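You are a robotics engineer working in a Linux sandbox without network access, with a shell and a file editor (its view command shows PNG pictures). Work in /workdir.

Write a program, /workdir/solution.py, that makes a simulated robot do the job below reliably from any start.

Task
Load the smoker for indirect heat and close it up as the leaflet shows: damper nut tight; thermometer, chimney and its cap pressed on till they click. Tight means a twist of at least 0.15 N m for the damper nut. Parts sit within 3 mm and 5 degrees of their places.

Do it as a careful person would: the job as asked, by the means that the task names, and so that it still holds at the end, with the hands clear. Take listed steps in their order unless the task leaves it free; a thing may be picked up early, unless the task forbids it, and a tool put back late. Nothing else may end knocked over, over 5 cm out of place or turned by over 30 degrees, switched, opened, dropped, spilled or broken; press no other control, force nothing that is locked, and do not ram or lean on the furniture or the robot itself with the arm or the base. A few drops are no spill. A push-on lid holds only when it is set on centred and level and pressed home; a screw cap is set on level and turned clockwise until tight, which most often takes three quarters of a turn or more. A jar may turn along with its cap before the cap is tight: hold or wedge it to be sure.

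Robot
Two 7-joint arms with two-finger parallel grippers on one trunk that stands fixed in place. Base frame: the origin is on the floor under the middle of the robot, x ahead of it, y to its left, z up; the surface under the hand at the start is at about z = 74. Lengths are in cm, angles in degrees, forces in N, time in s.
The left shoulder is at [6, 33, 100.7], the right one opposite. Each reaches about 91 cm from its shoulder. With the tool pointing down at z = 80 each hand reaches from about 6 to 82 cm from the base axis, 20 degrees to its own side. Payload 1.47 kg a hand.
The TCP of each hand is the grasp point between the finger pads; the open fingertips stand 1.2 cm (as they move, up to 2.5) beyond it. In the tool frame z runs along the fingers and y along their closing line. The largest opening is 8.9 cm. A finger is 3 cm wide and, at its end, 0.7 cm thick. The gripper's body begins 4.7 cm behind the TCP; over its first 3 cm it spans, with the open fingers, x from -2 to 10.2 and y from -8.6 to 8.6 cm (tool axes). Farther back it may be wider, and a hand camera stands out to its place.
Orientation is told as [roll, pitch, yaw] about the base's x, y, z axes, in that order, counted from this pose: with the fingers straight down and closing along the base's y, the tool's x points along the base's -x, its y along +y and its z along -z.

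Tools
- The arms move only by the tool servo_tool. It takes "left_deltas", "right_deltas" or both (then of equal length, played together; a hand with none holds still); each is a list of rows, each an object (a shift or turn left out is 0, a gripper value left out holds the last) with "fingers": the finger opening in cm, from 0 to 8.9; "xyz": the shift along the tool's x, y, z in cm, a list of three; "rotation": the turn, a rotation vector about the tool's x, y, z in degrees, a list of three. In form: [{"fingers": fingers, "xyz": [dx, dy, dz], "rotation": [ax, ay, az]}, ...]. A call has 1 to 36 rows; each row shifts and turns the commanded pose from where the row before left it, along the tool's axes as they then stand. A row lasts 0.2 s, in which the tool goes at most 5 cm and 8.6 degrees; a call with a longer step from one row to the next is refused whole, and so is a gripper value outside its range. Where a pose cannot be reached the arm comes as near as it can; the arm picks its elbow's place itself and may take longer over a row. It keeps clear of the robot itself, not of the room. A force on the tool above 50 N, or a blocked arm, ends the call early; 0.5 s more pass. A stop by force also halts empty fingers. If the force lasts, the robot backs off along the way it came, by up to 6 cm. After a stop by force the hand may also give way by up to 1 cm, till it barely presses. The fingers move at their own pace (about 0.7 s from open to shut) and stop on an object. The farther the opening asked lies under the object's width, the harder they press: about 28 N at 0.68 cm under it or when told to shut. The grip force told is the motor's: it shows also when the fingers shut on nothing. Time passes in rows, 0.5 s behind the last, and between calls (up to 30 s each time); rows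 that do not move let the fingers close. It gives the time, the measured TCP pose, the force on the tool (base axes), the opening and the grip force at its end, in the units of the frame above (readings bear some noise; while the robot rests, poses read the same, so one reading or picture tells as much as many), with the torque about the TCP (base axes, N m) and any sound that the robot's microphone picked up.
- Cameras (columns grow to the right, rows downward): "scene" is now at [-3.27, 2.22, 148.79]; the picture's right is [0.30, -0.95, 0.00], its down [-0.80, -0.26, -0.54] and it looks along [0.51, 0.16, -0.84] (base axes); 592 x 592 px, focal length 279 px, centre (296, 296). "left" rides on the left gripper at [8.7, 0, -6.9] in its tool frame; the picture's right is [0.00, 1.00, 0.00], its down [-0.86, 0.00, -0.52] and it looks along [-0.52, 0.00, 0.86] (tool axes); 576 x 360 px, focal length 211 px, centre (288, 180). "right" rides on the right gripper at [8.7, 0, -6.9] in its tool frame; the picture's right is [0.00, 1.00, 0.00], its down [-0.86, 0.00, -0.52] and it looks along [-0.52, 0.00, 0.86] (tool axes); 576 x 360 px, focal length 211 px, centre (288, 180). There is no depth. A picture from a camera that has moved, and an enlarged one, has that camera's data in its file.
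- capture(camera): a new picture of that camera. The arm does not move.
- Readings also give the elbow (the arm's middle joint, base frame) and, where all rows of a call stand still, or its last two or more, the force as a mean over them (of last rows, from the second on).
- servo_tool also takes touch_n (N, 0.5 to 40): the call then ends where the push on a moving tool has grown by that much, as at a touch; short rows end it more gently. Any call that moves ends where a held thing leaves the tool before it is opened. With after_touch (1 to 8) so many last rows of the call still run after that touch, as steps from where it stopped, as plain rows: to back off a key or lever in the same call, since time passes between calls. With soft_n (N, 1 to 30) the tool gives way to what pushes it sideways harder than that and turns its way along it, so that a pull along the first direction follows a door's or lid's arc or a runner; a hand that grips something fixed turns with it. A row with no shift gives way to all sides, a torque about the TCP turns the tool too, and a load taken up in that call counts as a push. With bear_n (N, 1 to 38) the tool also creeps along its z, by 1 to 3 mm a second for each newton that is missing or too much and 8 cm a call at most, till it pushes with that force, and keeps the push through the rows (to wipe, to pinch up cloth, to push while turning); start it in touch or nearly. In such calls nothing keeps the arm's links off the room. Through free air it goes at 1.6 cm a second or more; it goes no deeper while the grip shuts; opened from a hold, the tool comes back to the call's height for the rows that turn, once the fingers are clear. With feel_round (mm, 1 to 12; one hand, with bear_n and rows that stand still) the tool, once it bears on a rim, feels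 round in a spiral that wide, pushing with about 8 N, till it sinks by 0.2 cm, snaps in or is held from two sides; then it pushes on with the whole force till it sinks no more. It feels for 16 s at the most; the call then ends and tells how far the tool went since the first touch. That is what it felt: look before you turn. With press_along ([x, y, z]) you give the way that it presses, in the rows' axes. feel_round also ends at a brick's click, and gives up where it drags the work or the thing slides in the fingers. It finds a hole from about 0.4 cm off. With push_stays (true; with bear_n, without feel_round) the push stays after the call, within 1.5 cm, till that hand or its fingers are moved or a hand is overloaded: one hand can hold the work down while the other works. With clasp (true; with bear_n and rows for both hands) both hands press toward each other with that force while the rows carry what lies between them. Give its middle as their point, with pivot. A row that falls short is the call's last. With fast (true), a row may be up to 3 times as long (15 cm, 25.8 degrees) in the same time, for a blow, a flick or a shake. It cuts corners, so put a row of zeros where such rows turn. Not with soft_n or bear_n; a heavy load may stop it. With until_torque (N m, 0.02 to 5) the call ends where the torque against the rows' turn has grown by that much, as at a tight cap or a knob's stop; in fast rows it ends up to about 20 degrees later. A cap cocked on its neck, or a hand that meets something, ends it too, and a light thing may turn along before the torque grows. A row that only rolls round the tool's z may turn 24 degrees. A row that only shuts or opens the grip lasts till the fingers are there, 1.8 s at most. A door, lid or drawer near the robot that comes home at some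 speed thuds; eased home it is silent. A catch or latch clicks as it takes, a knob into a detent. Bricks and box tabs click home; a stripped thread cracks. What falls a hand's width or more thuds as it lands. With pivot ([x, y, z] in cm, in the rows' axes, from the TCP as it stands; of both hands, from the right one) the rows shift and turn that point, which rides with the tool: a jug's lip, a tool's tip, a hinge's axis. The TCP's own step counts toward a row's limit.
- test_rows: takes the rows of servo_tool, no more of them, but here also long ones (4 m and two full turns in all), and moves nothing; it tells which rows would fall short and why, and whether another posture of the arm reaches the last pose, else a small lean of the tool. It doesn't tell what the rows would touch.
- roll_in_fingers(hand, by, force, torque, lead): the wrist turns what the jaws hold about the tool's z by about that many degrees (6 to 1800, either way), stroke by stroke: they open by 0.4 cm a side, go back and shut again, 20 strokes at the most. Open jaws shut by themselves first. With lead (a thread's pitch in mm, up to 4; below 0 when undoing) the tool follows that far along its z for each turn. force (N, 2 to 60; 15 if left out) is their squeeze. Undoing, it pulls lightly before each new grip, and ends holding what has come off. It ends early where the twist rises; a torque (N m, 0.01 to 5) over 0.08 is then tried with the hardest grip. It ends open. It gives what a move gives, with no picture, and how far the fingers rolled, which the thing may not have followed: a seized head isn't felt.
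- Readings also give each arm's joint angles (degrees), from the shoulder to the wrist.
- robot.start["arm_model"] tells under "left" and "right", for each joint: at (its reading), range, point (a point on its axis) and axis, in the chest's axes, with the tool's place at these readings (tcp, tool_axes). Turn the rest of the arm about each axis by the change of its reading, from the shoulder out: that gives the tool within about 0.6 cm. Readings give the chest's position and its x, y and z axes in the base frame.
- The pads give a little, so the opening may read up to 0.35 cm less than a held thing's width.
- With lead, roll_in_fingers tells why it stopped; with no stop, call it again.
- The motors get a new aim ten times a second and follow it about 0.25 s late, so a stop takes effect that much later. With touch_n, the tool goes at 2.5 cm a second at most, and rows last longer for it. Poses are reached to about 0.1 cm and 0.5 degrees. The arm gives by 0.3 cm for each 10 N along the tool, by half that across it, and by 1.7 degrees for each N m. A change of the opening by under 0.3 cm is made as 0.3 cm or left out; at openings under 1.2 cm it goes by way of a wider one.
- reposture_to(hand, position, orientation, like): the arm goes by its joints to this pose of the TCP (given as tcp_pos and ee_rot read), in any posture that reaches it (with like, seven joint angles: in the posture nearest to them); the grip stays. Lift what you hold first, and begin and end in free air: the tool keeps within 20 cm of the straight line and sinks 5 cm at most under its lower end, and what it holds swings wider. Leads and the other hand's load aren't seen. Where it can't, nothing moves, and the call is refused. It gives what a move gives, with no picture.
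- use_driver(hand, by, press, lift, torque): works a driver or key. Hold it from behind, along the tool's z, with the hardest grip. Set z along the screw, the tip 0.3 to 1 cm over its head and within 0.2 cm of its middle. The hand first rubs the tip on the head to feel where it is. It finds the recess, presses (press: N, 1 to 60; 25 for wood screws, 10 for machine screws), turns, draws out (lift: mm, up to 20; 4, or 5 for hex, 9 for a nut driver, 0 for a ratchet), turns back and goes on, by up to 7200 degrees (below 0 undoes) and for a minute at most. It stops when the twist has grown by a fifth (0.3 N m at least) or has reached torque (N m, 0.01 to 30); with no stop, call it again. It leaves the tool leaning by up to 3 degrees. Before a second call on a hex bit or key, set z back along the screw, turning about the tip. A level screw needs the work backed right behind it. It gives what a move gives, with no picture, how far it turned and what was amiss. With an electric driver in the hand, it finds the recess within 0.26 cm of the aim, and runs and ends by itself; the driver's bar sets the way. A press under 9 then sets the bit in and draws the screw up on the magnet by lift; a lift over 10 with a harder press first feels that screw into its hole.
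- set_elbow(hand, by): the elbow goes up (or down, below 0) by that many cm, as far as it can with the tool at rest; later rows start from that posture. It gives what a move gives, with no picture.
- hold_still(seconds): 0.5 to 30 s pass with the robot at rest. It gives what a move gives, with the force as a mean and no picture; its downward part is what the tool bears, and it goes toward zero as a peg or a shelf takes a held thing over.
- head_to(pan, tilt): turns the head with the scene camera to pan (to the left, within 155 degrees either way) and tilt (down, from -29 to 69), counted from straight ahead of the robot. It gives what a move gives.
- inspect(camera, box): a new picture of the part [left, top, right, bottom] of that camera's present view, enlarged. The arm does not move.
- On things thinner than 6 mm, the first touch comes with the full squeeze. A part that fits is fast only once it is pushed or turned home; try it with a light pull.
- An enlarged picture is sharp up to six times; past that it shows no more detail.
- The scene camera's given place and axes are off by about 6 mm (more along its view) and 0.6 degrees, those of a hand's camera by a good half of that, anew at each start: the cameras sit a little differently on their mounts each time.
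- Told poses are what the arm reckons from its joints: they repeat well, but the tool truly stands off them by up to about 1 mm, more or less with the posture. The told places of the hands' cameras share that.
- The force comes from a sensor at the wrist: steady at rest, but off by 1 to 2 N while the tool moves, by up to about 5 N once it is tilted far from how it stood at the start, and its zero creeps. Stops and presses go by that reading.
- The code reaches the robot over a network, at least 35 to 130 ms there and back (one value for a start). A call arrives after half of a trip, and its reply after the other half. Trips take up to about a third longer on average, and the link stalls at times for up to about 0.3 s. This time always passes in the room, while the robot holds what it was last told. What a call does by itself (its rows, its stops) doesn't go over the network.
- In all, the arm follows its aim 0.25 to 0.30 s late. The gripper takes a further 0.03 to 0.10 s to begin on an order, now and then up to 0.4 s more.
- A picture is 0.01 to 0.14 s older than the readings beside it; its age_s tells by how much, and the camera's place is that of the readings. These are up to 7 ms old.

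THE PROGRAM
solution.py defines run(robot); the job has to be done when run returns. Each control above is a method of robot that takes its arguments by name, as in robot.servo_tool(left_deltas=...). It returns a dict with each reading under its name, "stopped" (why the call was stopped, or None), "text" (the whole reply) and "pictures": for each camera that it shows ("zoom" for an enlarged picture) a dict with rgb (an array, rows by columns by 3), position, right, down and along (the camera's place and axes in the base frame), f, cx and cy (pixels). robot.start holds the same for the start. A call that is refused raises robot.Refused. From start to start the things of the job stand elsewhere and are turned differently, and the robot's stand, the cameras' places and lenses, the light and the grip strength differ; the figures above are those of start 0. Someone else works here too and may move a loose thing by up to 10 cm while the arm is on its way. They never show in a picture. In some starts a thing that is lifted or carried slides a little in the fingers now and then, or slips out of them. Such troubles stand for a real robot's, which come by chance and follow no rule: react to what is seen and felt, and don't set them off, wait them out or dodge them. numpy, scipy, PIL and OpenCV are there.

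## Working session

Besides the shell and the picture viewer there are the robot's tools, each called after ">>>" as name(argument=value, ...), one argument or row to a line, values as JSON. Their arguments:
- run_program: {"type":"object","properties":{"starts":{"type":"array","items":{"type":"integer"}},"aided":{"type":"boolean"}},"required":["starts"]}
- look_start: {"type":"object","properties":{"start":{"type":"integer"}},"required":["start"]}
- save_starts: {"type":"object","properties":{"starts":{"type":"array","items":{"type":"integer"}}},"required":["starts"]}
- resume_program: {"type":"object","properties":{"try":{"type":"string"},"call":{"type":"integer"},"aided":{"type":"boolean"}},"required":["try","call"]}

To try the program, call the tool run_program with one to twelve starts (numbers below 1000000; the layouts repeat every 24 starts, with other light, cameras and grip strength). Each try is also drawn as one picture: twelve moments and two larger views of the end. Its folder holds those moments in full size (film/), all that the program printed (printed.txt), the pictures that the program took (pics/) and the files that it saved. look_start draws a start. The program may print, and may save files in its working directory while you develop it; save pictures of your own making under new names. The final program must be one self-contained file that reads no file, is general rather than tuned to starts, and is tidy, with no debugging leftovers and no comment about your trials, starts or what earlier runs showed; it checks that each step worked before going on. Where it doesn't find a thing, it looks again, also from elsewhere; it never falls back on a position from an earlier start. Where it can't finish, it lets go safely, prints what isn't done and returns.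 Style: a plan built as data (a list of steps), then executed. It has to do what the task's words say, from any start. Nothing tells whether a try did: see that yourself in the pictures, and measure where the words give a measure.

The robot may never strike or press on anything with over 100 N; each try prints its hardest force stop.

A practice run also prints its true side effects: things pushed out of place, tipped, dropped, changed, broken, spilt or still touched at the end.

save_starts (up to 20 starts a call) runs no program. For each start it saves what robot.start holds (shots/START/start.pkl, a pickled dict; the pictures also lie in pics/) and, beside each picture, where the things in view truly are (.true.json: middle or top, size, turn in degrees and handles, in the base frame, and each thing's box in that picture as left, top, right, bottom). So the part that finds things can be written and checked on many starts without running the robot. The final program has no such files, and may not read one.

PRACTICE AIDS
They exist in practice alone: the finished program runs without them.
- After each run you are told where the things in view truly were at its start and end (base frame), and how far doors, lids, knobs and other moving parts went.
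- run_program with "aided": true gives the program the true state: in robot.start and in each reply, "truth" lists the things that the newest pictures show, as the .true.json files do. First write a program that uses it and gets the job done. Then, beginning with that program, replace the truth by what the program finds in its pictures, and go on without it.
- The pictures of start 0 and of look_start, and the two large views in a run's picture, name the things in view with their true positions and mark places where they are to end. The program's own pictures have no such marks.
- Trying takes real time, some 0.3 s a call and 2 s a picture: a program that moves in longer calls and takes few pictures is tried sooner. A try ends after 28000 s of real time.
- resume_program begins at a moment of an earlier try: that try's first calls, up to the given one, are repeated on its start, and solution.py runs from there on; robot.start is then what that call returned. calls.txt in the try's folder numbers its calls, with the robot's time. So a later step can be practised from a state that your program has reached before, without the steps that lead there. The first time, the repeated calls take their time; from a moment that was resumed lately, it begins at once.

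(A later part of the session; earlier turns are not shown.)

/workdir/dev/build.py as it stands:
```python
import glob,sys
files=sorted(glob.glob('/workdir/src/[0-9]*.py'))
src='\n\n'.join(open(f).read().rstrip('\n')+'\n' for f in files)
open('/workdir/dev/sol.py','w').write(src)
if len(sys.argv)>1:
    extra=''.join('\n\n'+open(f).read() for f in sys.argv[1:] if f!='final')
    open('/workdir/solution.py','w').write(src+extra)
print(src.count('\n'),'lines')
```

```bash
cd /workdir; cat src/10_geometry* | head -210; cat src/30_vision*
```

```text
# ---------------------------------------------------------------------------------------- geometry

def frame(x=0.0, y=0.0, z=0.0, yaw=0.0):
    c, s = np.cos(np.radians(yaw)), np.sin(np.radians(yaw))
    return np.array([[c, -s, 0, x], [s, c, 0, y], [0, 0, 1, z], [0, 0, 0, 1.0]])


def turn(x=0.0, y=0.0, z=0.0):
    """The pose turned by a rotation vector."""
    pose = np.eye(4)
    pose[:3, :3] = cv2.Rodrigues(np.radians([x, y, z]))[0]
    return pose


def twist(motion):
    """The pose of a shift and a rotation vector; the inverse of motion_of."""
    return frame(*motion[:3]) @ turn(*motion[3:])


def motion_of(pose):
    return np.r_[pose[:3, 3], Rotation.from_matrix(pose[:3, :3]).as_rotvec(degrees=True)]


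def inverse(pose):
    return np.linalg.inv(pose)


def apply(pose, points):
    return np.asarray(points) @ pose[:3, :3].T + pose[:3, 3]


def raised(pose, by):
    return frame(z=by) @ pose


def length(vectors):
    return np.linalg.norm(vectors, axis=-1)


def unit(vectors):
    return vectors / (length(vectors)[..., None] + 1e-12)


def angle_between(a, b):
    return np.degrees(np.arccos(np.clip(np.sum(unit(a) * unit(b), axis=-1), -1, 1)))


def yaw_of(pose):
    return np.degrees(np.arctan2(pose[..., 1, 0] - pose[..., 0, 1], pose[..., 0, 0] + pose[..., 1, 1]))


def tilt_of(pose):
    return np.degrees(np.arccos(np.clip(pose[..., 2, 2], -1, 1)))


def gap(a, b):
    """The distance and the angle between two poses."""
    motion = motion_of(inverse(a) @ b)
    return length(motion[:3]), length(motion[3:])


def between(a, b, share):
    motion = motion_of(inverse(a) @ b)
    return a @ twist(share * motion)


def spread_out(poses, points):
    """The points as they stand at each of the poses, as arrays of x, y and z."""
    return np.moveaxis(poses[:, :3, :3].astype(np.float32) @ points.T.astype(np.float32)
                       + poses[:, :3, 3:].astype(np.float32), 1, 0)


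def block(x0, x1, y0, y1, z0, z1):
    return np.array(list(product((x0, x1), (y0, y1), (z0, z1))), float)


def circle(radius, z, x=0.0, y=0.0, sides=32):
    a = np.arange(sides) * 2 * np.pi / sides
    return np.c_[x + radius * np.cos(a), y + radius * np.sin(a), np.full(sides, z)]


def cylinder(radius, z0, z1, x=0.0, y=0.0, sides=32):
    return np.vstack([circle(radius, z, x, y, sides) for z in (z0, z1)])


def oblong(half_x, half_y, z, radius=0.0):
    """A level rectangle with rounded corners, as a closed line."""
    arc = np.linspace(0, 90, 7) if radius else np.array([45.0])
    a = np.radians(np.concatenate([arc + 90 * k for k in range(4)]))
    sx, sy = np.repeat([1, -1, -1, 1], len(arc)), np.repeat([1, 1, -1, -1], len(arc))
    return np.c_[sx * (half_x - radius) + radius * np.cos(a),
                 sy * (half_y - radius) + radius * np.sin(a), np.full(len(a), z)]


def rod(start, end, radius):
    axis = unit(np.subtract(end, start, dtype=float))
    across = unit(np.cross(axis, (0, 0, 1) if abs(axis[2]) < 0.9 else (1, 0, 0)))
    ring = circle(radius, 0, sides=12) @ np.array([across, np.cross(axis, across), axis])
    return np.vstack([ring + start, ring + end])


def walls(section):
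    """Four mitred walls round a rectangle, from the (half x, half y, z) corners of their section."""
    return [np.array([[x * (s if end else t), y * (t if end else s), z] for x, y, z in section for t in BOTH])
            for s in BOTH for end in (True, False)]


def lump(half_x, half_y, half_z, round_up, round_about):
    """A superellipsoid that stands on z = 0."""
    def power(t, e):
        return np.sign(t) * np.abs(t) ** e
    u, v = np.meshgrid(np.radians(np.arange(0, 360, 15)), np.radians(np.arange(-80, 81, 20)))
    girth = power(np.cos(v), round_up)
    return np.stack([half_x * girth * power(np.cos(u), round_about), half_y * girth * power(np.sin(u), round_about),
                     half_z * (1 + power(np.sin(v), round_up))], axis=-1).reshape(-1, 3)


def skin(solid, spacing):
    """Points all over the surface of a convex solid."""
    points = []
    for a, b, c in solid[ConvexHull(solid).simplices]:
        n = int(max(length(b - a), length(c - a), length(c - b)) / spacing * 1.5) + 1
        i, j = np.triu_indices(n + 1)
        points.append(a + np.outer(i / n, b - a) + np.outer((j - i) / n, c - a))
    points = np.vstack([solid] + points)
    return points[np.unique(np.round(points / spacing), axis=0, return_index=True)[1]]


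class Shape:
    """Convex solids, with closed lines (marks) on their level faces where holes and dials show."""

    CREASE = np.cos(np.radians(38))

    def __init__(self, solids, marks=(), spacing=0.3):
        self.solids = solids
        self.corners = np.vstack(solids)
        self.middle = (self.corners.min(0) + self.corners.max(0)) / 2
        self.radius = length(self.corners - self.middle).max()
        self.balls = np.array([[*s.mean(0), length(s - s.mean(0)).max()] for s in solids])
        self.planes, edges = [], []
        for solid in solids:
            hull = ConvexHull(solid)
            faces = hull.equations
            self.planes.append(faces[np.unique(faces.round(4), axis=0, return_index=True)[1]])
            for i, corner in product(range(len(faces)), range(3)):
                j = hull.neighbors[i, corner]
                if j > i and faces[i, :3] @ faces[j, :3] < 0.99995:
                    edges.append((*solid[np.delete(hull.simplices[i], corner)], faces[i, :3], faces[j, :3]))
        for mark in marks:
            facing = (0, 0, 1.0 if mark[0, 2] > 0 else -1.0)
            edges += [(a, b, facing, facing) for a, b in zip(mark, np.roll(mark, 1, axis=0))]
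        a, b, face_a, face_b = np.array(edges).transpose(1, 0, 2)
        counts = np.maximum(np.round(length(b - a) / spacing), 1).astype(int)
        edge = np.repeat(np.arange(len(a)), counts)
        share = np.concatenate([(np.arange(n) + 0.5) / n for n in counts])[:, None]
        self.points = a[edge] * (1 - share) + b[edge] * share
        self.along, self.span = unit(b - a)[edge], (length(b - a) / counts)[edge]
        self.face_a, self.face_b = face_a[edge], face_b[edge]
        bend = np.sum(self.face_a * self.face_b, axis=1)
        self.sharp = (bend < self.CREASE) | (bend == 1)

    def hides(self, points, eye):
        """Which of the points this shape hides from the eye."""
        hidden = np.zeros(len(points), bool)
        rays, to_balls = eye - points, self.balls[None, :, :3] - points[:, None]
        share = np.clip(np.einsum("psk,pk->ps", to_balls, rays) / np.sum(rays ** 2, axis=1)[:, None], 0, 1)
        near = length(to_balls - share[..., None] * rays[:, None]) < self.balls[:, 3]
        for planes, close in zip(self.planes, near.T):
            index = np.flatnonzero(close & ~hidden)
            if len(index):
                a = points[index] @ planes[:, :3].T + planes[:, 3] + 0.02
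                b = planes[:, :3] @ eye + planes[:, 3] + 0.02
                crossing = a / (a - b + 1e-12)
                enter = np.where(a > 0, np.where(b >= 0, 9, crossing), 0).max(1)
                leave = np.where((a <= 0) & (b > 0), crossing, 1).min(1)
                hidden[index] = enter < leave
        return hidden

    def outline(self, eye):
        """The edge points that show from the eye, their directions and the length each stands for."""
        rays = eye - self.points
        front_a, front_b = np.sum(rays * self.face_a, axis=1) > 0, np.sum(rays * self.face_b, axis=1) > 0
        index = np.flatnonzero((front_a != front_b) | (self.sharp & front_a & front_b))
        index = index[~self.hides(self.points[index], eye)]
        grazing = unit(np.cross(self.face_a[index] + self.face_b[index], rays[index]))
        along = np.where(self.sharp[index, None], self.along[index], grazing)
        seen_length = np.abs(np.sum(self.along[index] * np.cross(unit(np.cross(rays[index], along)),
                                                                  unit(rays[index])), axis=1))
        return self.points[index], along, self.span[index] * seen_length

    @cached_property
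    def hull(self):
        return self.corners[ConvexHull(self.corners).vertices]

    @cached_property
    def hull_planes(self):
        return ConvexHull(self.hull).equations

    @cached_property
    def surface(self):
        return np.vstack([skin(solid, max(0.4, self.radius / 12)) for solid in self.solids])
# ------------------------------------------------------------------------------------------ vision

class Camera:
    """A hand camera. Its offset from the told place is learnt from the pictures."""

    def __init__(self, shift=(0, 0, 0)):
        self.shift = shift            # how far its told place lies from the one that the tool's reading gives
        self.offset = np.zeros(6)
        self.certainty = np.diag(np.power([0.2, 0.2, 0.4, 0.35, 0.35, 0.35], -2))

    def learn_from_fingers(self, views):
        """Places the camera by the outline of the open fingers."""
        for reach in (0.8, 0.5, 0.3, 0.15, 0.1):
            rows, misses, weights = [], [], []
            for view in views:
                points, along = finger_edges(view.opening)
                points = apply(view.tool, points)
                scan = Scan(view, points, along @ view.tool[:3, :3].T, reach)
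                miss, strength = scan.nearest()
                rows.append(view.mount_rows(points, scan.sight))
                misses.append(miss)
                weights.append(strength * 140 / len(views))
            step, normal = solve(*map(np.concatenate, (rows, misses, weights)), 0.4 * reach, self.certainty, self.offset)
            self.offset = self.offset + step
        self.certainty = normal


def solve(rows, misses, weights, widths, prior, moved):
    """A least-squares step that ignores misses far beyond their widths, and its normal matrix."""
    step = np.zeros(len(prior))
    for _ in range(6):
        trusted = rows.T * weights / (1 + ((misses + rows @ step) / widths) ** 2) ** 2
        normal = trusted @ rows + prior
        step = -np.linalg.solve(normal, trusted @ misses + prior @ moved)
    return step, normal


class View:
    """One picture of a hand camera, with the pose of the tool that carried it."""

    def __init__(self, picture, camera, opening):
        axes = Rotation.from_matrix(np.array([picture[k] for k in ("right", "down", "along")]).T)
        self.told = frame(*np.subtract(picture["position"], camera.shift))
        self.told[:3, :3] = axes.as_matrix()
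        self.camera, self.opening, self.tool = camera, opening, self.told @ inverse(CAMERA_MOUNT)
        self.focal, self.centre = picture["f"], np.array([picture["cx"], picture["cy"]]) - 0.5
        self.image = np.sqrt(picture["rgb"].astype(np.float32)) * 16
        self.size = np.array(self.image.shape[1::-1])
        self.blind = self.cover([apply(self.tool, solid) for solid in finger_solids(opening) + [PALM]], 0.1)

    @property
    def pose(self):
        return self.told @ twist(self.camera.offset)

    @property
    def eye(self):
        return self.pose[:3, 3]

    def project(self, points):
        local = apply(inverse(self.pose), points)
        depth = np.maximum(local[..., 2], 0.3)
        return self.focal * local[..., :2] / depth[..., None] + self.centre, depth

    def cover(self, solids, margin):
        """A mask of the pixels that convex solids take up."""
        mask = np.zeros(self.size[::-1], np.uint8)
        for solid in solids:
            pixels, depth = self.project(solid)
            if depth.max() > 1:
                rim = cv2.convexHull(np.clip(pixels, -2e4, 2e4).round().astype(np.int32))
                cv2.fillConvexPoly(mask, rim, 1)
                cv2.polylines(mask, [rim], True, 1, int(2 * margin * self.focal / np.median(depth)) + 1)
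        return mask

    def shows(self, points, blind=None):
        """Which points lie in the picture and clear of the gripper."""
        pixels, depth = self.project(points)
        inside = np.all((pixels > 3) & (pixels < self.size - 4), axis=-1) & (depth > 2)
        u, v = np.where(inside[..., None], pixels, 0).round().astype(int).T
        return inside & ((self.blind if blind is None else blind)[v, u] == 0)

    def sample(self, pixels):
        pixels = pixels.astype(np.float32)
        return cv2.remap(self.image, pixels[..., 0], pixels[..., 1], cv2.INTER_LINEAR, borderMode=cv2.BORDER_REPLICATE)

    @cached_property
    def white(self):
        """The colour of the bench top: the commonest of the pale colours at the height of the table."""
        spots = np.array(list(product(np.arange(24, 86, 1.5), np.arange(-35, 60, 1.5), [TABLE])))
        spots = spots[self.shows(spots)]
        if len(spots) < 20:
            return np.full(3, 190, np.float32)
        tones = np.log(self.sample(self.project(spots)[0][None])[0] + 1)
        pale = tones[(np.ptp(tones, axis=1) < 0.2) & (tones[:, 1] > np.percentile(tones[:, 1], 80) - 0.25)]
        return np.exp(np.median(pale if len(pale) > 5 else tones, axis=0))

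    def tones(self, colours):
        """Log brightness, log red/green and log blue/green of colours against the bench top."""
        level = 2 * np.log((colours + 8) / (self.white + 8))
        return np.stack([level[..., 1], level[..., 0] - level[..., 1], level[..., 2] - level[..., 1]], axis=-1)

    def tones_at(self, points):
        points = points[self.shows(points)]
        return self.tones(self.sample(self.project(points)[0][None])[0]) if len(points) else np.zeros((0, 3))

    @cached_property
    def grain(self):
        """The size of gradient that is no more than noise."""
        return float(np.median(np.abs(cv2.Sobel(self.image[..., 1], cv2.CV_32F, 1, 0)))) / 8

    def mount_rows(self, points, sight):
        """How the points' distances from their planes of sight change with the camera's offset."""
        axes = self.pose[:3, :3]
        return -np.c_[sight @ axes, np.radians(np.cross(points - self.eye, sight)) @ axes]


class Scan:
    """What a view shows across model edges, up to reach to either side of them."""

    def __init__(self, view, points, along, reach):
        self.sight = unit(np.cross(points - view.eye, along))
        pixels, depth = view.project(points)
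        tangent = unit(view.project(points + 0.01 * along)[0] - pixels)
        normal = np.c_[-tangent[:, 1], tangent[:, 0]]
        per_cm = np.sum((view.project(points + 0.01 * self.sight)[0] - pixels) * normal, axis=1) / 0.01
        pixel = np.median(depth) / view.focal
        scale = max(1.0, 0.03 / pixel)
        self.blur = np.hypot(0.6 * pixel, 0.04)
        self.pitch = 0.5 * scale / per_cm                  # cm along the normal of the plane of sight per sample
        self.span = max(2 * reach / pixel / scale, 3)
        self.steps = np.arange(-int(self.span) - 9, int(self.span) + 10)
        grid = pixels[:, None, None] + scale * (0.5 * self.steps[:, None, None] * normal[:, None, None]
                                                + np.arange(-2, 3)[:, None] * tangent[:, None, None])
< truncated lines 335-423 >
    cameras = list(dict.fromkeys(view.camera for view in views)) if calibrate else []
    prior = block_diag(*[np.diag(np.power(spread, -2.0))] * len(things), *(camera.certainty for camera in cameras))
    moved = np.zeros((len(things) + len(cameras), 6))
    for i, thing in enumerate(things):
        edges = visible_edges(thing, views, others, min(most, 120))
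        if edges and not calibrate:
            moved[i] = vote(thing, edges, spread, reach, axes)
            nudge(thing, moved[i], axes)
    edges = [visible_edges(thing, views, others, most) for thing in things]
    for reach in (0.4, 0.3, 0.2, 0.12, 0.08) if calibrate else (0.2, 0.12, 0.08):
        terms = []
        for i, thing in enumerate(things):
            for view, scan, span, own in scans_of(thing, edges[i], reach, axes):
                miss, strength = scan.nearest()
                rows = np.zeros((len(miss), *moved.shape))
                rows[:, i] = own
                if calibrate:
                    points = apply(thing.pose, edges[i][view][0])
                    rows[:, len(things) + cameras.index(view.camera)] = view.mount_rows(points, scan.sight)
                terms.append((rows.reshape(len(miss), -1), miss, strength * span / scan.blur ** 2 / np.sqrt(1 + span.sum() / 10),
                              np.full(len(miss), max(0.35 * reach, 1.3 * scan.blur))))
        if not terms:
            break
        step, normal = solve(*map(np.concatenate, zip(*terms)), prior, moved.ravel())
        moved += step.reshape(-1, 6)
        for thing, motion in zip(things, step.reshape(-1, 6)):
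            nudge(thing, motion, axes)
        for camera, motion in zip(cameras, step.reshape(-1, 6)[len(things):]):
            camera.offset = camera.offset + motion
    for thing, seen in zip(things, edges):
        thing.support = support_of(thing, seen)
    for k, camera in enumerate(cameras, len(things)):
        own = slice(6 * k, 6 * k + 6)
        camera.certainty = inverse(inverse(normal)[own, own] + np.diag(np.repeat([0.01, 0.03], 3) ** 2))


def support_of(thing, edges):
    """The share of the thing's visible edges that the views bear out. A glimpse of it counts for little."""
    found = seen = most = 0.0
    for _, scan, span, _ in scans_of(thing, edges, 0.15, np.eye(3)):
        miss, strength = scan.nearest()
        found += np.sum(span * strength * np.exp(-0.5 * (miss / (1.5 * scan.blur)) ** 2)) / scan.blur
        seen += span.sum() / scan.blur
        most = max(most, span.sum())
    return found / (seen + 1e-9) * min(1.0, most / (2.5 * thing.kind.shape.radius))


def trace_of(thing, view, others):
    """The thing's edges as a view shows them: each model point is moved onto the edge next to it."""
    edges = visible_edges(Thing(thing.kind, thing.pose), [view], others)
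    for _, scan, span, _ in scans_of(thing, edges, 0.2, np.eye(3)):
        (points, along, _), (miss, strength) = edges[view], scan.nearest()
        return points - miss[:, None] * scan.sight @ thing.pose[:3, :3], along, span * strength


def tone_of(thing, views, others=()):
    """The median tone of a thing's upper side in the views."""
    points = apply(thing.pose, thing.kind.shape.middle + 0.8 * (top_points(thing.kind, thing.pose) - thing.kind.shape.middle))
    others = [other for other in others if other is not thing]
    tones = np.vstack([view.tones_at(points[~hidden_by(others, points, view.eye)]) for view in views])
    return np.median(tones, axis=0) if len(tones) else np.zeros(3)


def top_points(kind, pose):
    """Points of the surface that show from above, in the kind's own frame."""
    points = kind.shape.surface
    points = points[~kind.shape.hides(points, apply(inverse(pose), pose[:3, 3] + (0, 0, 500)))]
    return points[::len(points) // 60 + 1]


def tone_match(kind, tones):
    return 1 / (1 + 0.25 * np.sum(np.square((tones - np.float32(kind.tone)) / np.float32([0.5, 0.12, 0.15])), axis=-1))


class Sweep:
    """The views laid over each other on level planes, where a part's outline shows at its own height."""

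    CELL, STEP, TURNS = 0.3, 0.5, 8

    def __init__(self, views, low, high, masked=()):
        self.low = np.array(low, float)
        self.size = tuple(((np.array(high) - low) / self.CELL).astype(int))
        self.views = [(v, 1 - (v.blind | v.cover(masked, 0.2))) for v in views]
        self.levels = {}

    def level(self, z):
        """Edge strength by direction, and tone, on the plane nearest to z."""
        key = round((z - TABLE) / self.STEP)
        if key not in self.levels:
            self.levels[key] = self.merge(TABLE + key * self.STEP)
        return self.levels[key]

    def merge(self, z):
        cells = np.array([[0, self.CELL, self.low[0]], [self.CELL, 0, self.low[1]], [0, 0, z], [0, 0, 1]])
        x, y = np.meshgrid(*(low + self.CELL * np.arange(n, dtype=np.float32) for low, n in zip(self.low, self.size)),
                           indexing="ij")
        total, weights = np.zeros((*self.size, 5), np.float32), np.zeros(self.size, np.float32)
        for view, free in self.views:
            lens = np.array([[view.focal, 0, view.centre[0]], [0, view.focal, view.centre[1]], [0, 0, 1]])
            warp = lens @ inverse(view.pose)[:3] @ cells
            eye = view.eye
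            blurred = cv2.GaussianBlur(view.image, None, max(0.4, 0.4 * self.CELL * view.focal / (eye[2] - z)))
            flat = cv2.warpPerspective(blurred, warp, self.size[::-1], flags=cv2.WARP_INVERSE_MAP | cv2.INTER_LINEAR)
            valid = cv2.warpPerspective(free, warp, self.size[::-1], flags=cv2.WARP_INVERSE_MAP | cv2.INTER_NEAREST)
            ahead = (x - eye[0]) * view.pose[0, 2] + (y - eye[1]) * view.pose[1, 2] + (z - eye[2]) * view.pose[2, 2] > 2
            steep = (eye[2] - z) ** 2 / ((x - eye[0]) ** 2 + (y - eye[1]) ** 2 + (eye[2] - z) ** 2)
            weight = (cv2.erode(valid, None) * ahead * steep ** 2).astype(np.float32)
            dx, dy = cv2.Sobel(flat, cv2.CV_32F, 0, 1) / 8, cv2.Sobel(flat, cv2.CV_32F, 1, 0) / 8
            xx, yy, xy = (cv2.transform(p, np.ones((1, 3))) for p in (dx * dx, dy * dy, dx * dy))
            energy = xx + yy + 15
            total += weight[..., None] * np.dstack([(xx - yy) / energy, 2 * xy / energy, view.tones(flat)])
            weights += weight
        cos, sin = (cv2.GaussianBlur(total[..., k] / (weights + 0.1), None, 0.7) for k in (0, 1))
        doubled = 2 * np.pi * np.arange(self.TURNS) / self.TURNS
        return ([np.float32(np.cos(a)) * cos + np.float32(np.sin(a)) * sin for a in doubled],
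                total[..., 2:] / (weights[..., None] + 1e-6))

    def gather(self, total, plane, point):
        """Adds what the plane holds at an offset from each cell."""
        shifts = np.round(point[:2] / self.CELL).astype(int)
        if np.all(np.abs(shifts) < self.size):
            to = tuple(slice(max(-s, 0), n - max(s, 0)) for s, n in zip(shifts, self.size))
            source = tuple(slice(max(s, 0), n - max(-s, 0)) for s, n in zip(shifts, self.size))
            total[to] += plane[source]

    def candidates(self, kind, rest, count, yaws=None):
        """The likeliest poses of a kind that lies in a rest pose (which holds its height), with their scores."""
        shape = kind.shape
        points, along, span = shape.outline(apply(inverse(rest), apply(rest, shape.middle) + (0, 0, 300)))
        points, along = apply(rest, points), along @ rest[:3, :3].T
        span = span * (np.abs(along[:, 2]) < 0.8)
        chosen = np.searchsorted(np.cumsum(span), (np.arange(90) + 0.5) / 90 * span.sum())
        points, along = points[chosen], along[chosen]
        tops = apply(rest, shape.middle + 0.7 * (top_points(kind, rest)[::4] - shape.middle))
        height = np.percentile(points[:, 2], 70)
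        likeness = tone_match(kind, self.level(height)[1])
        if yaws is None:
            arc = 360 if rest[2, 2] < 0.99 else 360 / kind.fold if kind.fold else 0
            yaws = np.linspace(0, arc, int(arc / min(15, 40 / shape.radius)) + 1, endpoint=False)
        best, best_yaw = np.full(self.size, -1, np.float32), np.zeros(self.size, np.float32)
        for yaw in yaws:
            edges, tones = np.zeros(self.size, np.float32), np.zeros(self.size, np.float32)
            directions = np.arctan2(along[:, 1], along[:, 0]) + np.radians(yaw + 90)
            for point, direction in zip(apply(frame(yaw=yaw), points), directions):
                self.gather(edges, self.level(point[2])[0][round(direction / np.pi * self.TURNS) % self.TURNS], point)
            for point in apply(frame(yaw=yaw), tops):
                self.gather(tones, likeness, point)
            score = (edges / len(points) + 0.05) * tones / len(tops)
            best_yaw[score > best] = yaw
            np.maximum(best, score, out=best)
        peaks = np.argwhere(best == cv2.dilate(best, np.ones((9, 9), np.uint8)))
        peaks = peaks[np.argsort(-best[tuple(peaks.T)])[:count]]
        return [(best[i, j], frame(*(self.low + self.CELL * np.array([i, j])), 0, best_yaw[i, j]) @ rest) for i, j in peaks]


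def find_bench(views):
    """Of the rectangles whose edges the views show, the one that is palest within against without."""
    def paleness(pose, beyond):
        x, y = 32.8 + beyond, 49 + beyond
        line = np.linspace([(-x, -y, 0), (-x, -y, 0), (-x, y, 0)], [(-x, y, 0), (0, -y, 0), (0, y, 0)], 40)
        return tone_match(BENCH, np.vstack([view.tones_at(apply(pose, line.reshape(-1, 3))) for view in views])).mean()

    guesses = Sweep(views, (15, -60), (100, 80)).candidates(BENCH, frame(z=TABLE), 20, [0])
    bench = Thing(BENCH, max(guesses, key=lambda guess: guess[0] * (paleness(guess[1], -1.2) - paleness(guess[1], 1.2)))[1])
    fit([bench], views)
    return bench.pose


def overlap(a, b):
    """The larger share of one thing that lies within the other's hull."""
    if length(a.middle - b.middle) > a.kind.shape.radius + b.kind.shape.radius:
        return 0.0
    shares = []
    for one, other in ((a, b), (b, a)):
        points, planes = one.kind.shape.surface, other.kind.shape.hull_planes
        points = apply(inverse(other.pose) @ one.pose, points[::len(points) // 150 + 1])
        shares.append(np.mean((points @ planes[:, :3].T + planes[:, 3]).max(1) < -0.1))
    return max(shares)


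def best_views(views, point, count):
    """The views that show a point from nearest and steepest."""
    def worth(view):
        ray = view.eye - point
        return view.shows(point + block(-2, 2, -2, 2, 0, 0)).mean() * view.focal * ray[2] / (ray @ ray)
    return sorted(views, key=worth, reverse=True)[:count]


def search(kinds, views, known, low, high, floors, least):
    """Finds things of the listed kinds between the corners low and high, if their merit reaches least.

    floors lists the level surfaces that they may lie on, as (the thing it belongs to, height).
    """
    solid = [t for t in known if all(t is not owner for owner, _ in floors) and t.kind is not BENCH]
    masked = [apply(t.pose, t.kind.shape.hull) for t in solid]
    masked += [apply(t.pose, part) for t in known if t.kind is BENCH
               for part in OVERHANG + BENCH_EDGES + SURROUNDINGS.shape.solids[1:]]
    sweep, options = Sweep(views, low, high, masked), []
    for kind in dict.fromkeys(kinds):
        guesses = [(score, Thing(kind, pose)) for (owner, height), rest in product(floors, kind.rests)
                   for score, pose in sweep.candidates(kind, raised(rest, height), 20)
                   if lies_over(apply(pose, kind.shape.middle), owner)]
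        guesses = [thing for _, thing in sorted(guesses, key=lambda guess: -guess[0])
                   if all(overlap(thing, other) < 0.15 for other in solid)]
        for guess in guesses[:kinds.count(kind) + (2 if kind.shape.radius > 6 else 7)]:
            near = best_views(views, guess.middle, 5)
            options += [weigh(Thing(kind, guess.pose @ mistake), near, known) for mistake in kind.mistakes]
            if any(owner.kind is BOARD and lies_over(guess.middle, owner) for owner, _ in floors):
                options.append(weigh(guess, near, known, ANY_WAY))
    found, missing = [], list(kinds)
    for merit, thing in sorted(options, key=lambda option: -option[0]):
        if merit > least and thing.kind in missing and all(overlap(thing, other) < 0.15 for other in found + solid):
            found.append(thing)
            missing.remove(thing.kind)
    return found


def weigh(thing, views, known, spread=ON_TABLE):
    """Fits a guess, and returns its merit with it."""
    fit([thing], views, known, spread)
    merit = thing.support * tone_match(thing.kind, tone_of(thing, views, known)) ** 0.5
    if thing.kind.details:
        details = Thing(Kind("details", thing.kind.details), thing.pose)
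        merit *= 0.7 + 0.6 * support_of(details, visible_edges(details, views, [*known, thing]))
    return merit * (1 if spread is ON_TABLE else 0.9), thing


def lies_over(point, owner):
    shape = owner.kind.shape
    beyond = np.abs(apply(inverse(owner.pose), point) - shape.middle) - np.ptp(shape.corners, axis=0) / 2
    return np.all(beyond[:2] < ((0, 10) if owner.kind is BENCH else 2))


def straighten(thing):
    """Turns a round thing about its own axis so that its y lies level, as grips on a lying part need it."""
    if thing.kind.fold == 0 and np.hypot(*thing.pose[2, :2]) > 0.05:
        thing.pose = thing.pose @ frame(yaw=np.degrees(np.arctan2(thing.pose[2, 1], thing.pose[2, 0])))


def pose_freely(thing, views, known, heights):
    """Fits a small thing that may lie any way, trying many tilts; a rest on one of the heights is preferred."""
    kind, options = thing.kind, []
    for tilt in (0, 25, 50, 75, 100, 130, 180):
        for heading in np.arange(0, 360, 45 if 0 < tilt < 180 else 360):
            lean = frame(yaw=heading) @ turn(y=tilt) @ frame(yaw=yaw_of(thing.pose) - heading)
            guess = Thing(kind, frame(*thing.middle) @ lean @ frame(*-kind.shape.middle))
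            fit([guess], views, known, ANY_WAY, 0.8, most=80)
            options.append(guess)
    options = sorted(options, key=lambda guess: -guess.support)[:4]
    for guess in options:
        fit([guess], views, known, ANY_WAY, 0.3)
    best = max(options, key=lambda guess: guess.support)
    thing.pose, thing.support = best.pose, 0.93 * best.support
    for guess, flip, rest, height in product(options[:2], kind.flips, kind.rests, heights):
        pose = guess.pose @ flip
        if abs(tilt_of(pose) - tilt_of(rest)) < 12:
            heading = np.degrees(np.arctan2(pose[1, 2], pose[0, 2])) if tilt_of(rest) else yaw_of(pose)
            resting = Thing(kind, frame(*guess.middle[:2], height, heading) @ rest)
            if abs(resting.middle[2] - guess.middle[2]) < 0.5:
                fit([resting], views, known, ON_TABLE, 0.3)
                if resting.support > thing.support:
                    thing.pose, thing.support = resting.pose, resting.support
    straighten(thing)
```

```bash
cd /workdir; python dev/build.py; cat dev/p2.sh dev/p2.py dev/fake.py; time sh dev/p2.sh
```

```text
1896 lines
cd /workdir; python dev/build.py >/dev/null; cd dev; export OMP_NUM_THREADS=1; (python p2.py 0 1 2 3 4 5 > /tmp/a.txt 2>&1 & python p2.py 6 7 8 9 10 11 > /tmp/b.txt 2>&1; wait); cat /tmp/a.txt /tmp/b.txt
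"""feasibility of all steps on the 12 known layouts (planner only)"""
from fake import *
if __name__=='__main__':
  for s in map(int,sys.argv[1:]):
    job=world(s); T=job.scene.inventory; out=[]; used=[]; t0=time.time()
    for step in PUTS:
        base=next(t for t in T if t.kind is step.onto); goal=base.pose@frame(*step.place)
        parts=[t for t in T if t.kind is step.part and t not in used]
        if not parts: out.append(f'{step.part.name[:6]} MISSING'); continue
        nm=step.part.name.split()[-1][:5]
        for k in range(3):
            x=job.choose(parts,[goal],step.max_tilt)
            if x: break
            try: y=job.staging(parts[0],goal,step.max_tilt)
            except Setback: break
            out.append(f'{nm} STAGE {y.arm.name[0]} c{y.cost:.1f} t{tilt_of(y.part.pose@y.grip@DOWN):.0f}/{tilt_of(y.goal@y.carry@DOWN):.0f}'); y.part.pose=y.goal; straighten(y.part)
        if x:
            part=x.part
            if x.cost>4.5 and part.kind is not BRIQUETTE or x.drop>(1.8 if part.kind is BRIQUETTE else .3): out.append(f'{nm} {x.arm.name[0]} c{x.cost:.1f}'+(f' d{x.drop:.1f}' if x.drop else '')+f' t{tilt_of(part.pose@x.grip@DOWN):.0f}/{tilt_of(x.goal@x.carry@DOWN):.0f}')
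        else: part=parts[0]; out.append(f'{step.part.name} NONE {part.middle.round(0)} tilt {tilt_of(part.pose):.0f}')
        job.scene.relocate(part,goal); part.base=base; used.append(part)
    print(s,round(time.time()-t0),'; '.join(out),flush=True)
"""offline planner harness: kinematic fake robot, no vision"""
import sys,pickle,time,json
sys.path.insert(0,'/workdir/dev')
import sol
from sol import *
from off import NAMES,truth,tool_of
import smalltruth
np.set_printoptions(precision=2,suppress=True,linewidth=160)
S0=pickle.load(open('/workdir/runs/016_start24/start0.pkl','rb'))
K={k.name:k for k in list(NAMES.values())+[BENCH]}
class Fake:
    class Refused(Exception): pass
    def __init__(s): s.start=dict(S0); s.P={h:PARKED[h].copy() for h in HANDS}; s.w={h:8.9 for h in HANDS}; s.start.update(s.read()); s.rows=0
    def read(s):
        r={'stopped':None,'text':''}
        for h,P in s.P.items():
            r[h+'_tcp_pos']=P[:3,3].tolist(); r[h+'_ee_rot']=Rotation.from_matrix((P@DOWN)[:3,:3]).as_euler('xyz',degrees=True).tolist(); r[h+'_grip_width']=s.w[h]; r[h+'_gripper_force']=10; r[h+'_elbow']=[0,0,125]; r[h+'_joint angles']=[0]*7
        return r
    def servo_tool(s,**k):
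        for h in HANDS:
            for row in k.get(h+'_deltas',[]):
                s.rows+=1
                s.P[h]=s.P[h]@twist(np.r_[row.get('xyz',[0,0,0]),row.get('rotation',[0,0,0])]); s.w[h]=row.get('fingers',s.w[h])
        return s.read()
    def test_rows(s,**k): return {}
    def reposture_to(s,**k): return s.read()
def restore(path):
    st=pickle.load(open(path,'rb')); job=Job(Fake(),PLAN); I=job.scene.inventory
    for t,x in zip(I,st['things']): t.pose,t.support,t.base,t.found=x[1],x[2],None if x[3] is None else I[x[3]],x[4]
    return job
def world(s):
    kn,_=pickle.load(open(f'/workdir/dev/known/known{s}.pkl','rb'))
    T=[Thing(K[n],p) for n,p in kn if K[n] is not PIPE]; x,y,z,yaw=smalltruth.S[s][3]
    T.append(Thing(PIPE,frame(x,y,74,yaw+90)@PIPE.rests[1]))
    if not any(t.kind is CAP for t in T):
        x,y,z,yaw=smalltruth.S[s][4]; T.append(Thing(CAP,frame(x,y,74,yaw)@CAP.rests[1]))
    for t in T: straighten(t)
    job=Job(Fake(),PLAN); job.scene.inventory=T; job.scene.bench=T[0]
    return job
PUTS=[s for s in PLAN if hasattr(s,'place')]
0 10 briquette NONE [37. 28. 75.] tilt 0; briquette NONE [37. 18. 75.] tilt 0; stick l c5.7 d0.9 t10/10; stick r c9.0 t22/10; vent damper NONE [76. -8. 74.] tilt 0; damper nut NONE [76.  9. 75.] tilt 0
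1 7 briquette NONE [37. 41. 75.] tilt 0; briquette NONE [41. 26. 75.] tilt 0; stick l c7.3 d1.2 t20/20; stick r c8.4 t28/20; cup l c7.6 t30/30; dampe r c6.7 t30/30; damper nut NONE [70. 19. 75.] tilt 0
2 7 briquette NONE [41. 20. 75.] tilt 0; briquette NONE [34. 42. 75.] tilt 0; briqu l c8.9 d2.2 t30/30; stick l c9.0 d0.7 t20/0; stick r c10.5 d0.2 t36/30; dampe STAGE r c8.6 t40/40; pipe l c5.4 t60/30
3 12 briquette NONE [36. 10. 75.] tilt 0; briquette NONE [30.  9. 75.] tilt 0; stick l c4.7 d0.6 t0/0; stick r c5.9 t14/10; cup STAGE l c0.9 t15/15; therm STAGE r c7.8 t22/45; pipe STAGE l c5.2 t21/21
4 11 charcoal basket NONE [28. 45. 77.] tilt 0; briquette NONE [33. 32. 75.] tilt 0; briquette NONE [26. 13. 75.] tilt 0; stick r c4.7 d0.7 t0/0; stick r c4.5 t22/20; grease cup NONE [71. 48. 76.] tilt 0; pipe STAGE l c4.9 t23/67; cap r c6.1 t30/30
5 10 briquette NONE [37. 29. 75.] tilt 0; briquette NONE [35. 36. 75.] tilt 0; stick l c5.7 d0.9 t10/10; stick r c5.0 t22/20; dampe l c7.2 t20/20; nut STAGE r c0.1 t0/0; pipe STAGE l c1.9 t15/0
6 10 briquette NONE [31. 35. 75.] tilt 0; briquette NONE [22. 43. 75.] tilt 0; briqu l c11.0 d2.6 t21/21; stick r c6.8 d0.9 t10/10; stick r c9.9 t30/0; dampe l c6.8 t10/10; nut STAGE r c2.9 t30/30; pipe STAGE l c2.3 t15/0; pipe l c5.2 t45/45
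7 11 briquette NONE [38. 35. 75.] tilt 0; briquette NONE [30. 36. 75.] tilt 0; stick r c4.6 d0.7 t0/0; grease cup NONE [68. 30. 76.] tilt 0; dampe r c5.7 t30/30; nut STAGE r c5.1 t5/45; pipe STAGE l c8.7 t40/52; cap STAGE r c4.6 t30/30
8 10 briquette NONE [35. 42. 75.] tilt 0; briquette NONE [28. 42. 75.] tilt 0; briquette NONE [64. 25. 75.] tilt 0; stick l c7.5 d1.3 t20/20; vent damper NONE [75. 11. 74.] tilt 0; nut STAGE r c5.2 t45/45; pipe l c5.2 t45/45
9 8 briquette NONE [36. 36. 75.] tilt 0; briquette NONE [42. 29. 75.] tilt 0; briqu l c7.5 d2.3 t12/12; briqu r c13.0 d3.1 t21/21; stick l c5.4 d0.9 t10/10; stick l c8.8 t22/10; cup l c11.6 t30/30; dampe r c9.2 t30/30; therm STAGE r c3.2 t12/45; pipe l c5.1 t45/45
10 10 briquette NONE [37. 29. 75.] tilt 0; briquette NONE [36. 21. 75.] tilt 0; stick r c6.1 d0.9 t10/10; cup l c5.3 t30/30; nut STAGE r c1.3 t15/15; pipe STAGE l c9.3 t33/30; pipe l c5.8 t52/38
11 21 baske r c4.8 t20/20; briquette NONE [37. 11. 75.] tilt 0; briquette NONE [30. 10. 75.] tilt 0; stick l c4.6 d0.6 t0/0; cup STAGE l c5.9 t45/45; nut STAGE r c11.6 t60/60; chimney pipe NONE [85. 32. 76.] tilt 90
real	1m10.408s
user	2m6.593s
sys	0m0.907s
```

```bash
cd /workdir/dev; cat p3.py; python p3.py 0:5 0:15 0:16 4:0 4:11 7:11 8:15 1:16 11:18
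```

```text
"""why infeasible: p3.py layout:step[:x:y] ..."""
from fake import *
def setup(s,i,near=None):
    job=world(s); T=job.scene.inventory; used=[]
    part=min((t for t in T if t.kind is PUTS[i].part),key=lambda t:length(t.middle[:2]-(near or [0,0])))
    for step in PUTS[:i]:
        base=next(t for t in T if t.kind is step.onto); p=next(t for t in T if t.kind is step.part and t not in used and t is not part)
        job.scene.relocate(p,base.pose@frame(*step.place)); p.base=base; used.append(p)
    step=PUTS[i]; return job,part,step,next(t for t in T if t.kind is step.onto).pose@frame(*step.place)
for arg in sys.argv[1:] if __name__=='__main__' else ():
    s,i,*near=map(int,arg.split(':')); job,part,step,goal=setup(s,i,near); sc=job.scene; T=sc.inventory; kind=part.kind
    box=next(t for t in T if t.kind is FIREBOX)
    print(arg,kind.name,part.middle,'axis',part.pose[:3,2],'box',box.pose[:2,3],round(yaw_of(box.pose)),'shelf x',round(sc.bench.pose[0,3]+21.9,1),'y',sc.bench.pose[1,3].round(),'goal',goal[:3,3],'options',len(job.options([part],[goal],step.max_tilt)))
    print('   near',[(t.kind.name[:8],(t.middle-part.middle)[:2].round().tolist()) for t in T[1:] if t is not part and not t.base and length(t.middle-part.middle)<t.kind.shape.radius+8])
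    here,there=Site(sc.arms,T,part,part.middle),Site(sc.arms,T,part,goal[:3,3])
    for h,hold in enumerate(kind.holds):
        cl,ca,_=grips_of(kind,h)
        for nm,P,rel,w,mt in(('pick',part.pose@(kind.symmetries[None]@cl[:,None]).reshape(-1,4,4),here.with_part,hold.width+.7,70),('place',goal@(kind.symmetries[None]@ca[:,None]).reshape(-1,4,4),there.fine,release_opening(hold.width),step.max_tilt)):
            P=P[tilt_of(P@DOWN)<=mt]
            if not len(P): continue
            lift=np.min([rel.hand_lift(P,x,.1) for x in((w,w+1.1) if nm=='pick' else (w,))],axis=0); cr=cramped(sc.bench,P,HAND_POINTS,.6)|cramped(sc.bench,raised(P,HEAD_ROOM),HAND_POINTS,.6)
            st=np.array([a.strain(P) for a in sc.arms]); al=np.array([here.coarse.arm_lift(a,P) for a in sc.arms]); ok=(lift<=0)
            f=lambda m,v=st:v[:,m].min(1).round(2) if m.any() else None
            print('  ',nm,len(P),'clear',ok.sum(),f(ok),'+shelf',(ok&~cr).sum(),f(ok&~cr),'armlift',f(ok&~cr,np.where(st<1,al,99)),'best lift reachable',lift[(st.min(0)<1)&~cr].min(initial=99).round(2))
0:5 briquette [26.44 27.36 75.4 ] axis [-0.  0.  1.] box [50.5  13.01] -90 shelf x 78.3 y 12.0 goal [55.53 17.59 77.3 ] options 55
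   near [('briquett', [3.0, 6.0])]
   pick 756 clear 272 [0. 0.] +shelf 272 [0. 0.] armlift [  4.28 -24.13] best lift reachable -1.48
   place 708 clear 0 None +shelf 0 None armlift None best lift reachable 0.74
0:15 vent damper [75.86 -7.58 74.4 ] axis [-0.  0.  1.] box [50.5  13.01] -90 shelf x 78.3 y 12.0 goal [50.5  20.51 91.7 ] options 0
   near [('fittings', [-12.0, -15.0])]
   pick 612 clear 372 [0.46 0.  ] +shelf 15 [1.22 0.46] armlift [ 99.   -11.81] best lift reachable -0.46
   place 468 clear 276 [0. 0.] +shelf 276 [0. 0.] armlift [-23.02 -20.61] best lift reachable -0.57
0:16 damper nut [75.83  8.57 74.8 ] axis [ 0. -0.  1.] box [50.5  13.01] -90 shelf x 78.3 y 12.0 goal [50.5  20.51 92.5 ] options 0
   near [('firebox', [-25.0, 2.0])]
   pick 1224 clear 605 [0.   0.39] +shelf 43 [0.22 0.41] armlift [2.32 0.11] best lift reachable -0.83
   place 72 clear 72 [0.   1.29] +shelf 72 [0.   1.29] armlift [-20.02  99.  ] best lift reachable -1.03
4:0 charcoal basket [27.96 45.23 76.96] axis [0. 0. 1.] box [55.84 12.39] -1 shelf x 73.2 y 7.0 goal [48.64 12.57 76.9 ] options 0
   near [('lid', [18.0, -6.0])]
   pick 42 clear 42 [0.   1.03] +shelf 42 [0.   1.03] armlift [ 2.94 99.  ] best lift reachable -3.86
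   place 42 clear 34 [0. 0.] +shelf 34 [0. 0.] armlift [-17.21 -17.28] best lift reachable -1.72
4:11 grease cup [70.58 47.95 76.25] axis [-0.  0.  1.] box [55.84 12.39] -1 shelf x 73.2 y 7.0 goal [72.16 12.   78.25] options 0
   near []
   pick 864 clear 526 [0.   3.14] +shelf 494 [0.   3.14] armlift [-19.51  99.  ] best lift reachable -4.06
   place 480 clear 8 [0.9 2.4] +shelf 0 None armlift None best lift reachable 3.37
7:11 grease cup [67.58 30.46 76.25] axis [-0.  0.  1.] box [60.98 11.17] 14 shelf x 78.4 y 12.0 goal [76.8  15.25 78.25] options 0
   near [('lid', [-15.0, 12.0]), ('firebox', [-4.0, -19.0]), ('chimney ', [8.0, 7.0])]
   pick 864 clear 233 [0.   2.32] +shelf 206 [0.   2.32] armlift [-19.46  99.  ] best lift reachable -4.06
   place 480 clear 8 [1.4  3.21] +shelf 0 None armlift None best lift reachable 3.47
8:15 vent damper [74.57 10.91 74.4 ] axis [0. 0. 1.] box [50.48 18.  ] -90 shelf x 78.1 y 17.0 goal [50.48 25.5  91.7 ] options 0
   near [('firebox', [-24.0, 5.0])]
   pick 612 clear 382 [0.   0.77] +shelf 29 [0.13 0.77] armlift [0.98 1.16] best lift reachable -0.46
   place 468 clear 276 [0. 0.] +shelf 276 [0. 0.] armlift [-22.17 -18.65] best lift reachable -0.57
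1:16 damper nut [69.88 19.19 74.8 ] axis [-0. -0.  1.] box [55.78 17.2 ] -91 shelf x 83.5 y 17.0 goal [55.95 24.7  92.5 ] options 0
   near [('firebox', [-14.0, -4.0])]
   pick 1224 clear 114 [1.03 2.6 ] +shelf 38 [1.03 3.01] armlift [99. 99.] best lift reachable 1.29
   place 72 clear 72 [0.   2.21] +shelf 72 [0.   2.21] armlift [-20.02  99.  ] best lift reachable -1.03
11:18 chimney pipe [85.1  31.8  75.95] axis [0.6 0.8 0. ] box [50.47  2.98] -90 shelf x 78.2 y 2.0 goal [54.46 -5.82 91.7 ] options 0
   near []
   pick 3624 clear 56 [0.53 2.93] +shelf 4 [0.74 5.06] armlift [-15.57  99.  ] best lift reachable -0.0
   place 3744 clear 3529 [0. 0.] +shelf 3529 [0. 0.] armlift [-24.4  -33.18] best lift reachable -3.25
   pick 54 clear 11 [0.34 5.15] +shelf 11 [0.34 5.15] armlift [-16.22  99.  ] best lift reachable -1.97
```

```bash
cd /workdir; sed -n 128,228p src/30_vision.py
```

```text
        self.blur = np.hypot(0.6 * pixel, 0.04)
        self.pitch = 0.5 * scale / per_cm                  # cm along the normal of the plane of sight per sample
        self.span = max(2 * reach / pixel / scale, 3)
        self.steps = np.arange(-int(self.span) - 9, int(self.span) + 10)
        grid = pixels[:, None, None] + scale * (0.5 * self.steps[:, None, None] * normal[:, None, None]
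                                                + np.arange(-2, 3)[:, None] * tangent[:, None, None])
        strips = view.sample(grid.reshape(len(points), -1, 2)).reshape(len(points), -1, 5, 3)
        self.slope = slope = 2 * length(gaussian_filter1d(strips.mean(2), 1.8, axis=1, order=1))
        drift = length(strips[:, :, 3:].mean(2) - strips[:, :, :2].mean(2)) / 3
        crisp = np.maximum(slope - np.minimum(np.roll(slope, 6, 1), np.roll(slope, -6, 1)), 0) ** 2
        peak = (slope > np.roll(slope, 1, 1)) & (slope >= np.roll(slope, -1, 1)) & (np.abs(self.steps) <= self.span)
        self.strength = peak * crisp / (crisp + (1 + 1.5 * view.grain) ** 2 + 2 * drift ** 2)

    def nearest(self):
        """How far each point lies from the likeliest edge across it, and how clear that edge is."""
        merit = self.strength * self.slope ** 0.2 * np.exp(-1.4 * (self.steps / self.span) ** 2)
        rows, best = np.arange(len(merit)), np.clip(merit.argmax(1), 1, len(self.steps) - 2)
        before, top, after = (self.slope[rows, best + k] for k in (-1, 0, 1))
        between = 0.5 * np.clip((before - after) / (before - 2 * top + after - 1e-9), -1, 1)
        return -(self.steps[best] + between) * self.pitch, self.strength[rows, best]

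    def votes(self, shifts, width):
        """How clear an edge each point would lie on after each of the shifts (one column for each)."""
        sigma = max(width, self.blur) / np.median(np.abs(self.pitch))
        spread = self.strength.copy()
        for k in range(1, int(2 * sigma) + 2):
            fall = np.exp(-0.5 * (k / sigma) ** 2)
            spread = np.maximum(spread, fall * np.maximum(np.roll(self.strength, k, 1), np.roll(self.strength, -k, 1)))
        index = np.clip(np.rint(shifts / self.pitch[:, None]).astype(int) - self.steps[0], 0, len(self.steps) - 1)
        return np.take_along_axis(spread, index, axis=1)


def hidden_by(things, points, eye):
    hidden = np.zeros(len(points), bool)
    for thing in things:
        rays, to_middle = eye - points, thing.middle - points
        share = np.clip(np.sum(rays * to_middle, axis=1) / np.sum(rays ** 2, axis=1), 0, 1)
        index = np.flatnonzero((length(to_middle - share[:, None] * rays) < thing.kind.shape.radius) & ~hidden)
        if len(index):
            into = inverse(thing.pose)
            hidden[index] = thing.kind.shape.hides(apply(into, points[index]), apply(into, eye))
    return hidden


def visible_edges(thing, views, others, most=400):
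    """For each view that shows the thing: edge points in its own frame, their directions and lengths."""
    edges, others = {}, [other for other in others if other is not thing]
    for view in views:
        if view.shows(apply(thing.pose, thing.kind.shape.surface)).any():
            points, along, span = thing.trace or thing.kind.shape.outline(apply(inverse(thing.pose), view.eye))
            index = np.flatnonzero(view.shows(apply(thing.pose, points)))
            stride = len(index) // most + 1
            index = index[::stride]
            index = index[~hidden_by(others, apply(thing.pose, points[index]), view.eye)]
            if len(index) > 5:
                edges[view] = points[index], along[index], span[index] * stride
    return edges


ON_TABLE = (2, 2, 0.001, 0.01, 0.01, 20)
ANY_WAY = (1, 1, 1, 15, 15, 20)
DICE = np.random.default_rng(0).uniform(-1, 1, (700, 6)) * np.r_[0, np.ones(699)][:, None]


def scans_of(thing, edges, reach, axes):
    """For each view: its scan of the thing's edges, their lengths, and how a motion shifts each across itself."""
    for view, (points, along, span) in edges.items():
        points = apply(thing.pose, points)
        scan = Scan(view, points, along @ thing.pose[:3, :3].T, reach)
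        yield view, scan, span, np.c_[scan.sight @ axes, np.radians(np.cross(points - thing.middle, scan.sight)) @ axes]


def nudge(thing, motion, axes):
    pivot = frame(*thing.middle)
    thing.pose = pivot @ twist(np.r_[axes @ motion[:3], axes @ motion[3:]]) @ inverse(pivot) @ thing.pose


def vote(thing, edges, spread, reach, axes):
    """The motion, up to reach, that puts most of the thing's edges on edges in the views."""
    scans = list(scans_of(thing, edges, 1.5 * reach, axes))
    scope = np.minimum(1.5 * np.array(spread), np.repeat([reach, np.degrees(reach / thing.kind.shape.radius)], 3))
    motions = DICE * scope
    for width in (reach / 5, 0):
        tally = sum((span / scan.blur) @ scan.votes(rows @ motions.T, width) for _, scan, span, rows in scans)
        ranked = motions[np.argsort(-tally * (1 - 0.01 * np.sum(np.square(motions / spread), axis=1)))]
        motions = np.resize(ranked[:10], DICE.shape) + 0.22 * DICE * scope
    return ranked[0]


def fit(things, views, others=(), spread=ON_TABLE, reach=0.7, axes=np.eye(3), calibrate=False, most=400):
    """Moves the things, by up to about reach, till their edges lie on those in the views.

    spread tells how far each may be off, along and about the given axes. With calibrate the
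    cameras' offsets are improved too.
    """
    cameras = list(dict.fromkeys(view.camera for view in views)) if calibrate else []
    prior = block_diag(*[np.diag(np.power(spread, -2.0))] * len(things), *(camera.certainty for camera in cameras))
    moved = np.zeros((len(things) + len(cameras), 6))
    for i, thing in enumerate(things):
        edges = visible_edges(thing, views, others, min(most, 120))
        if edges and not calibrate:
```

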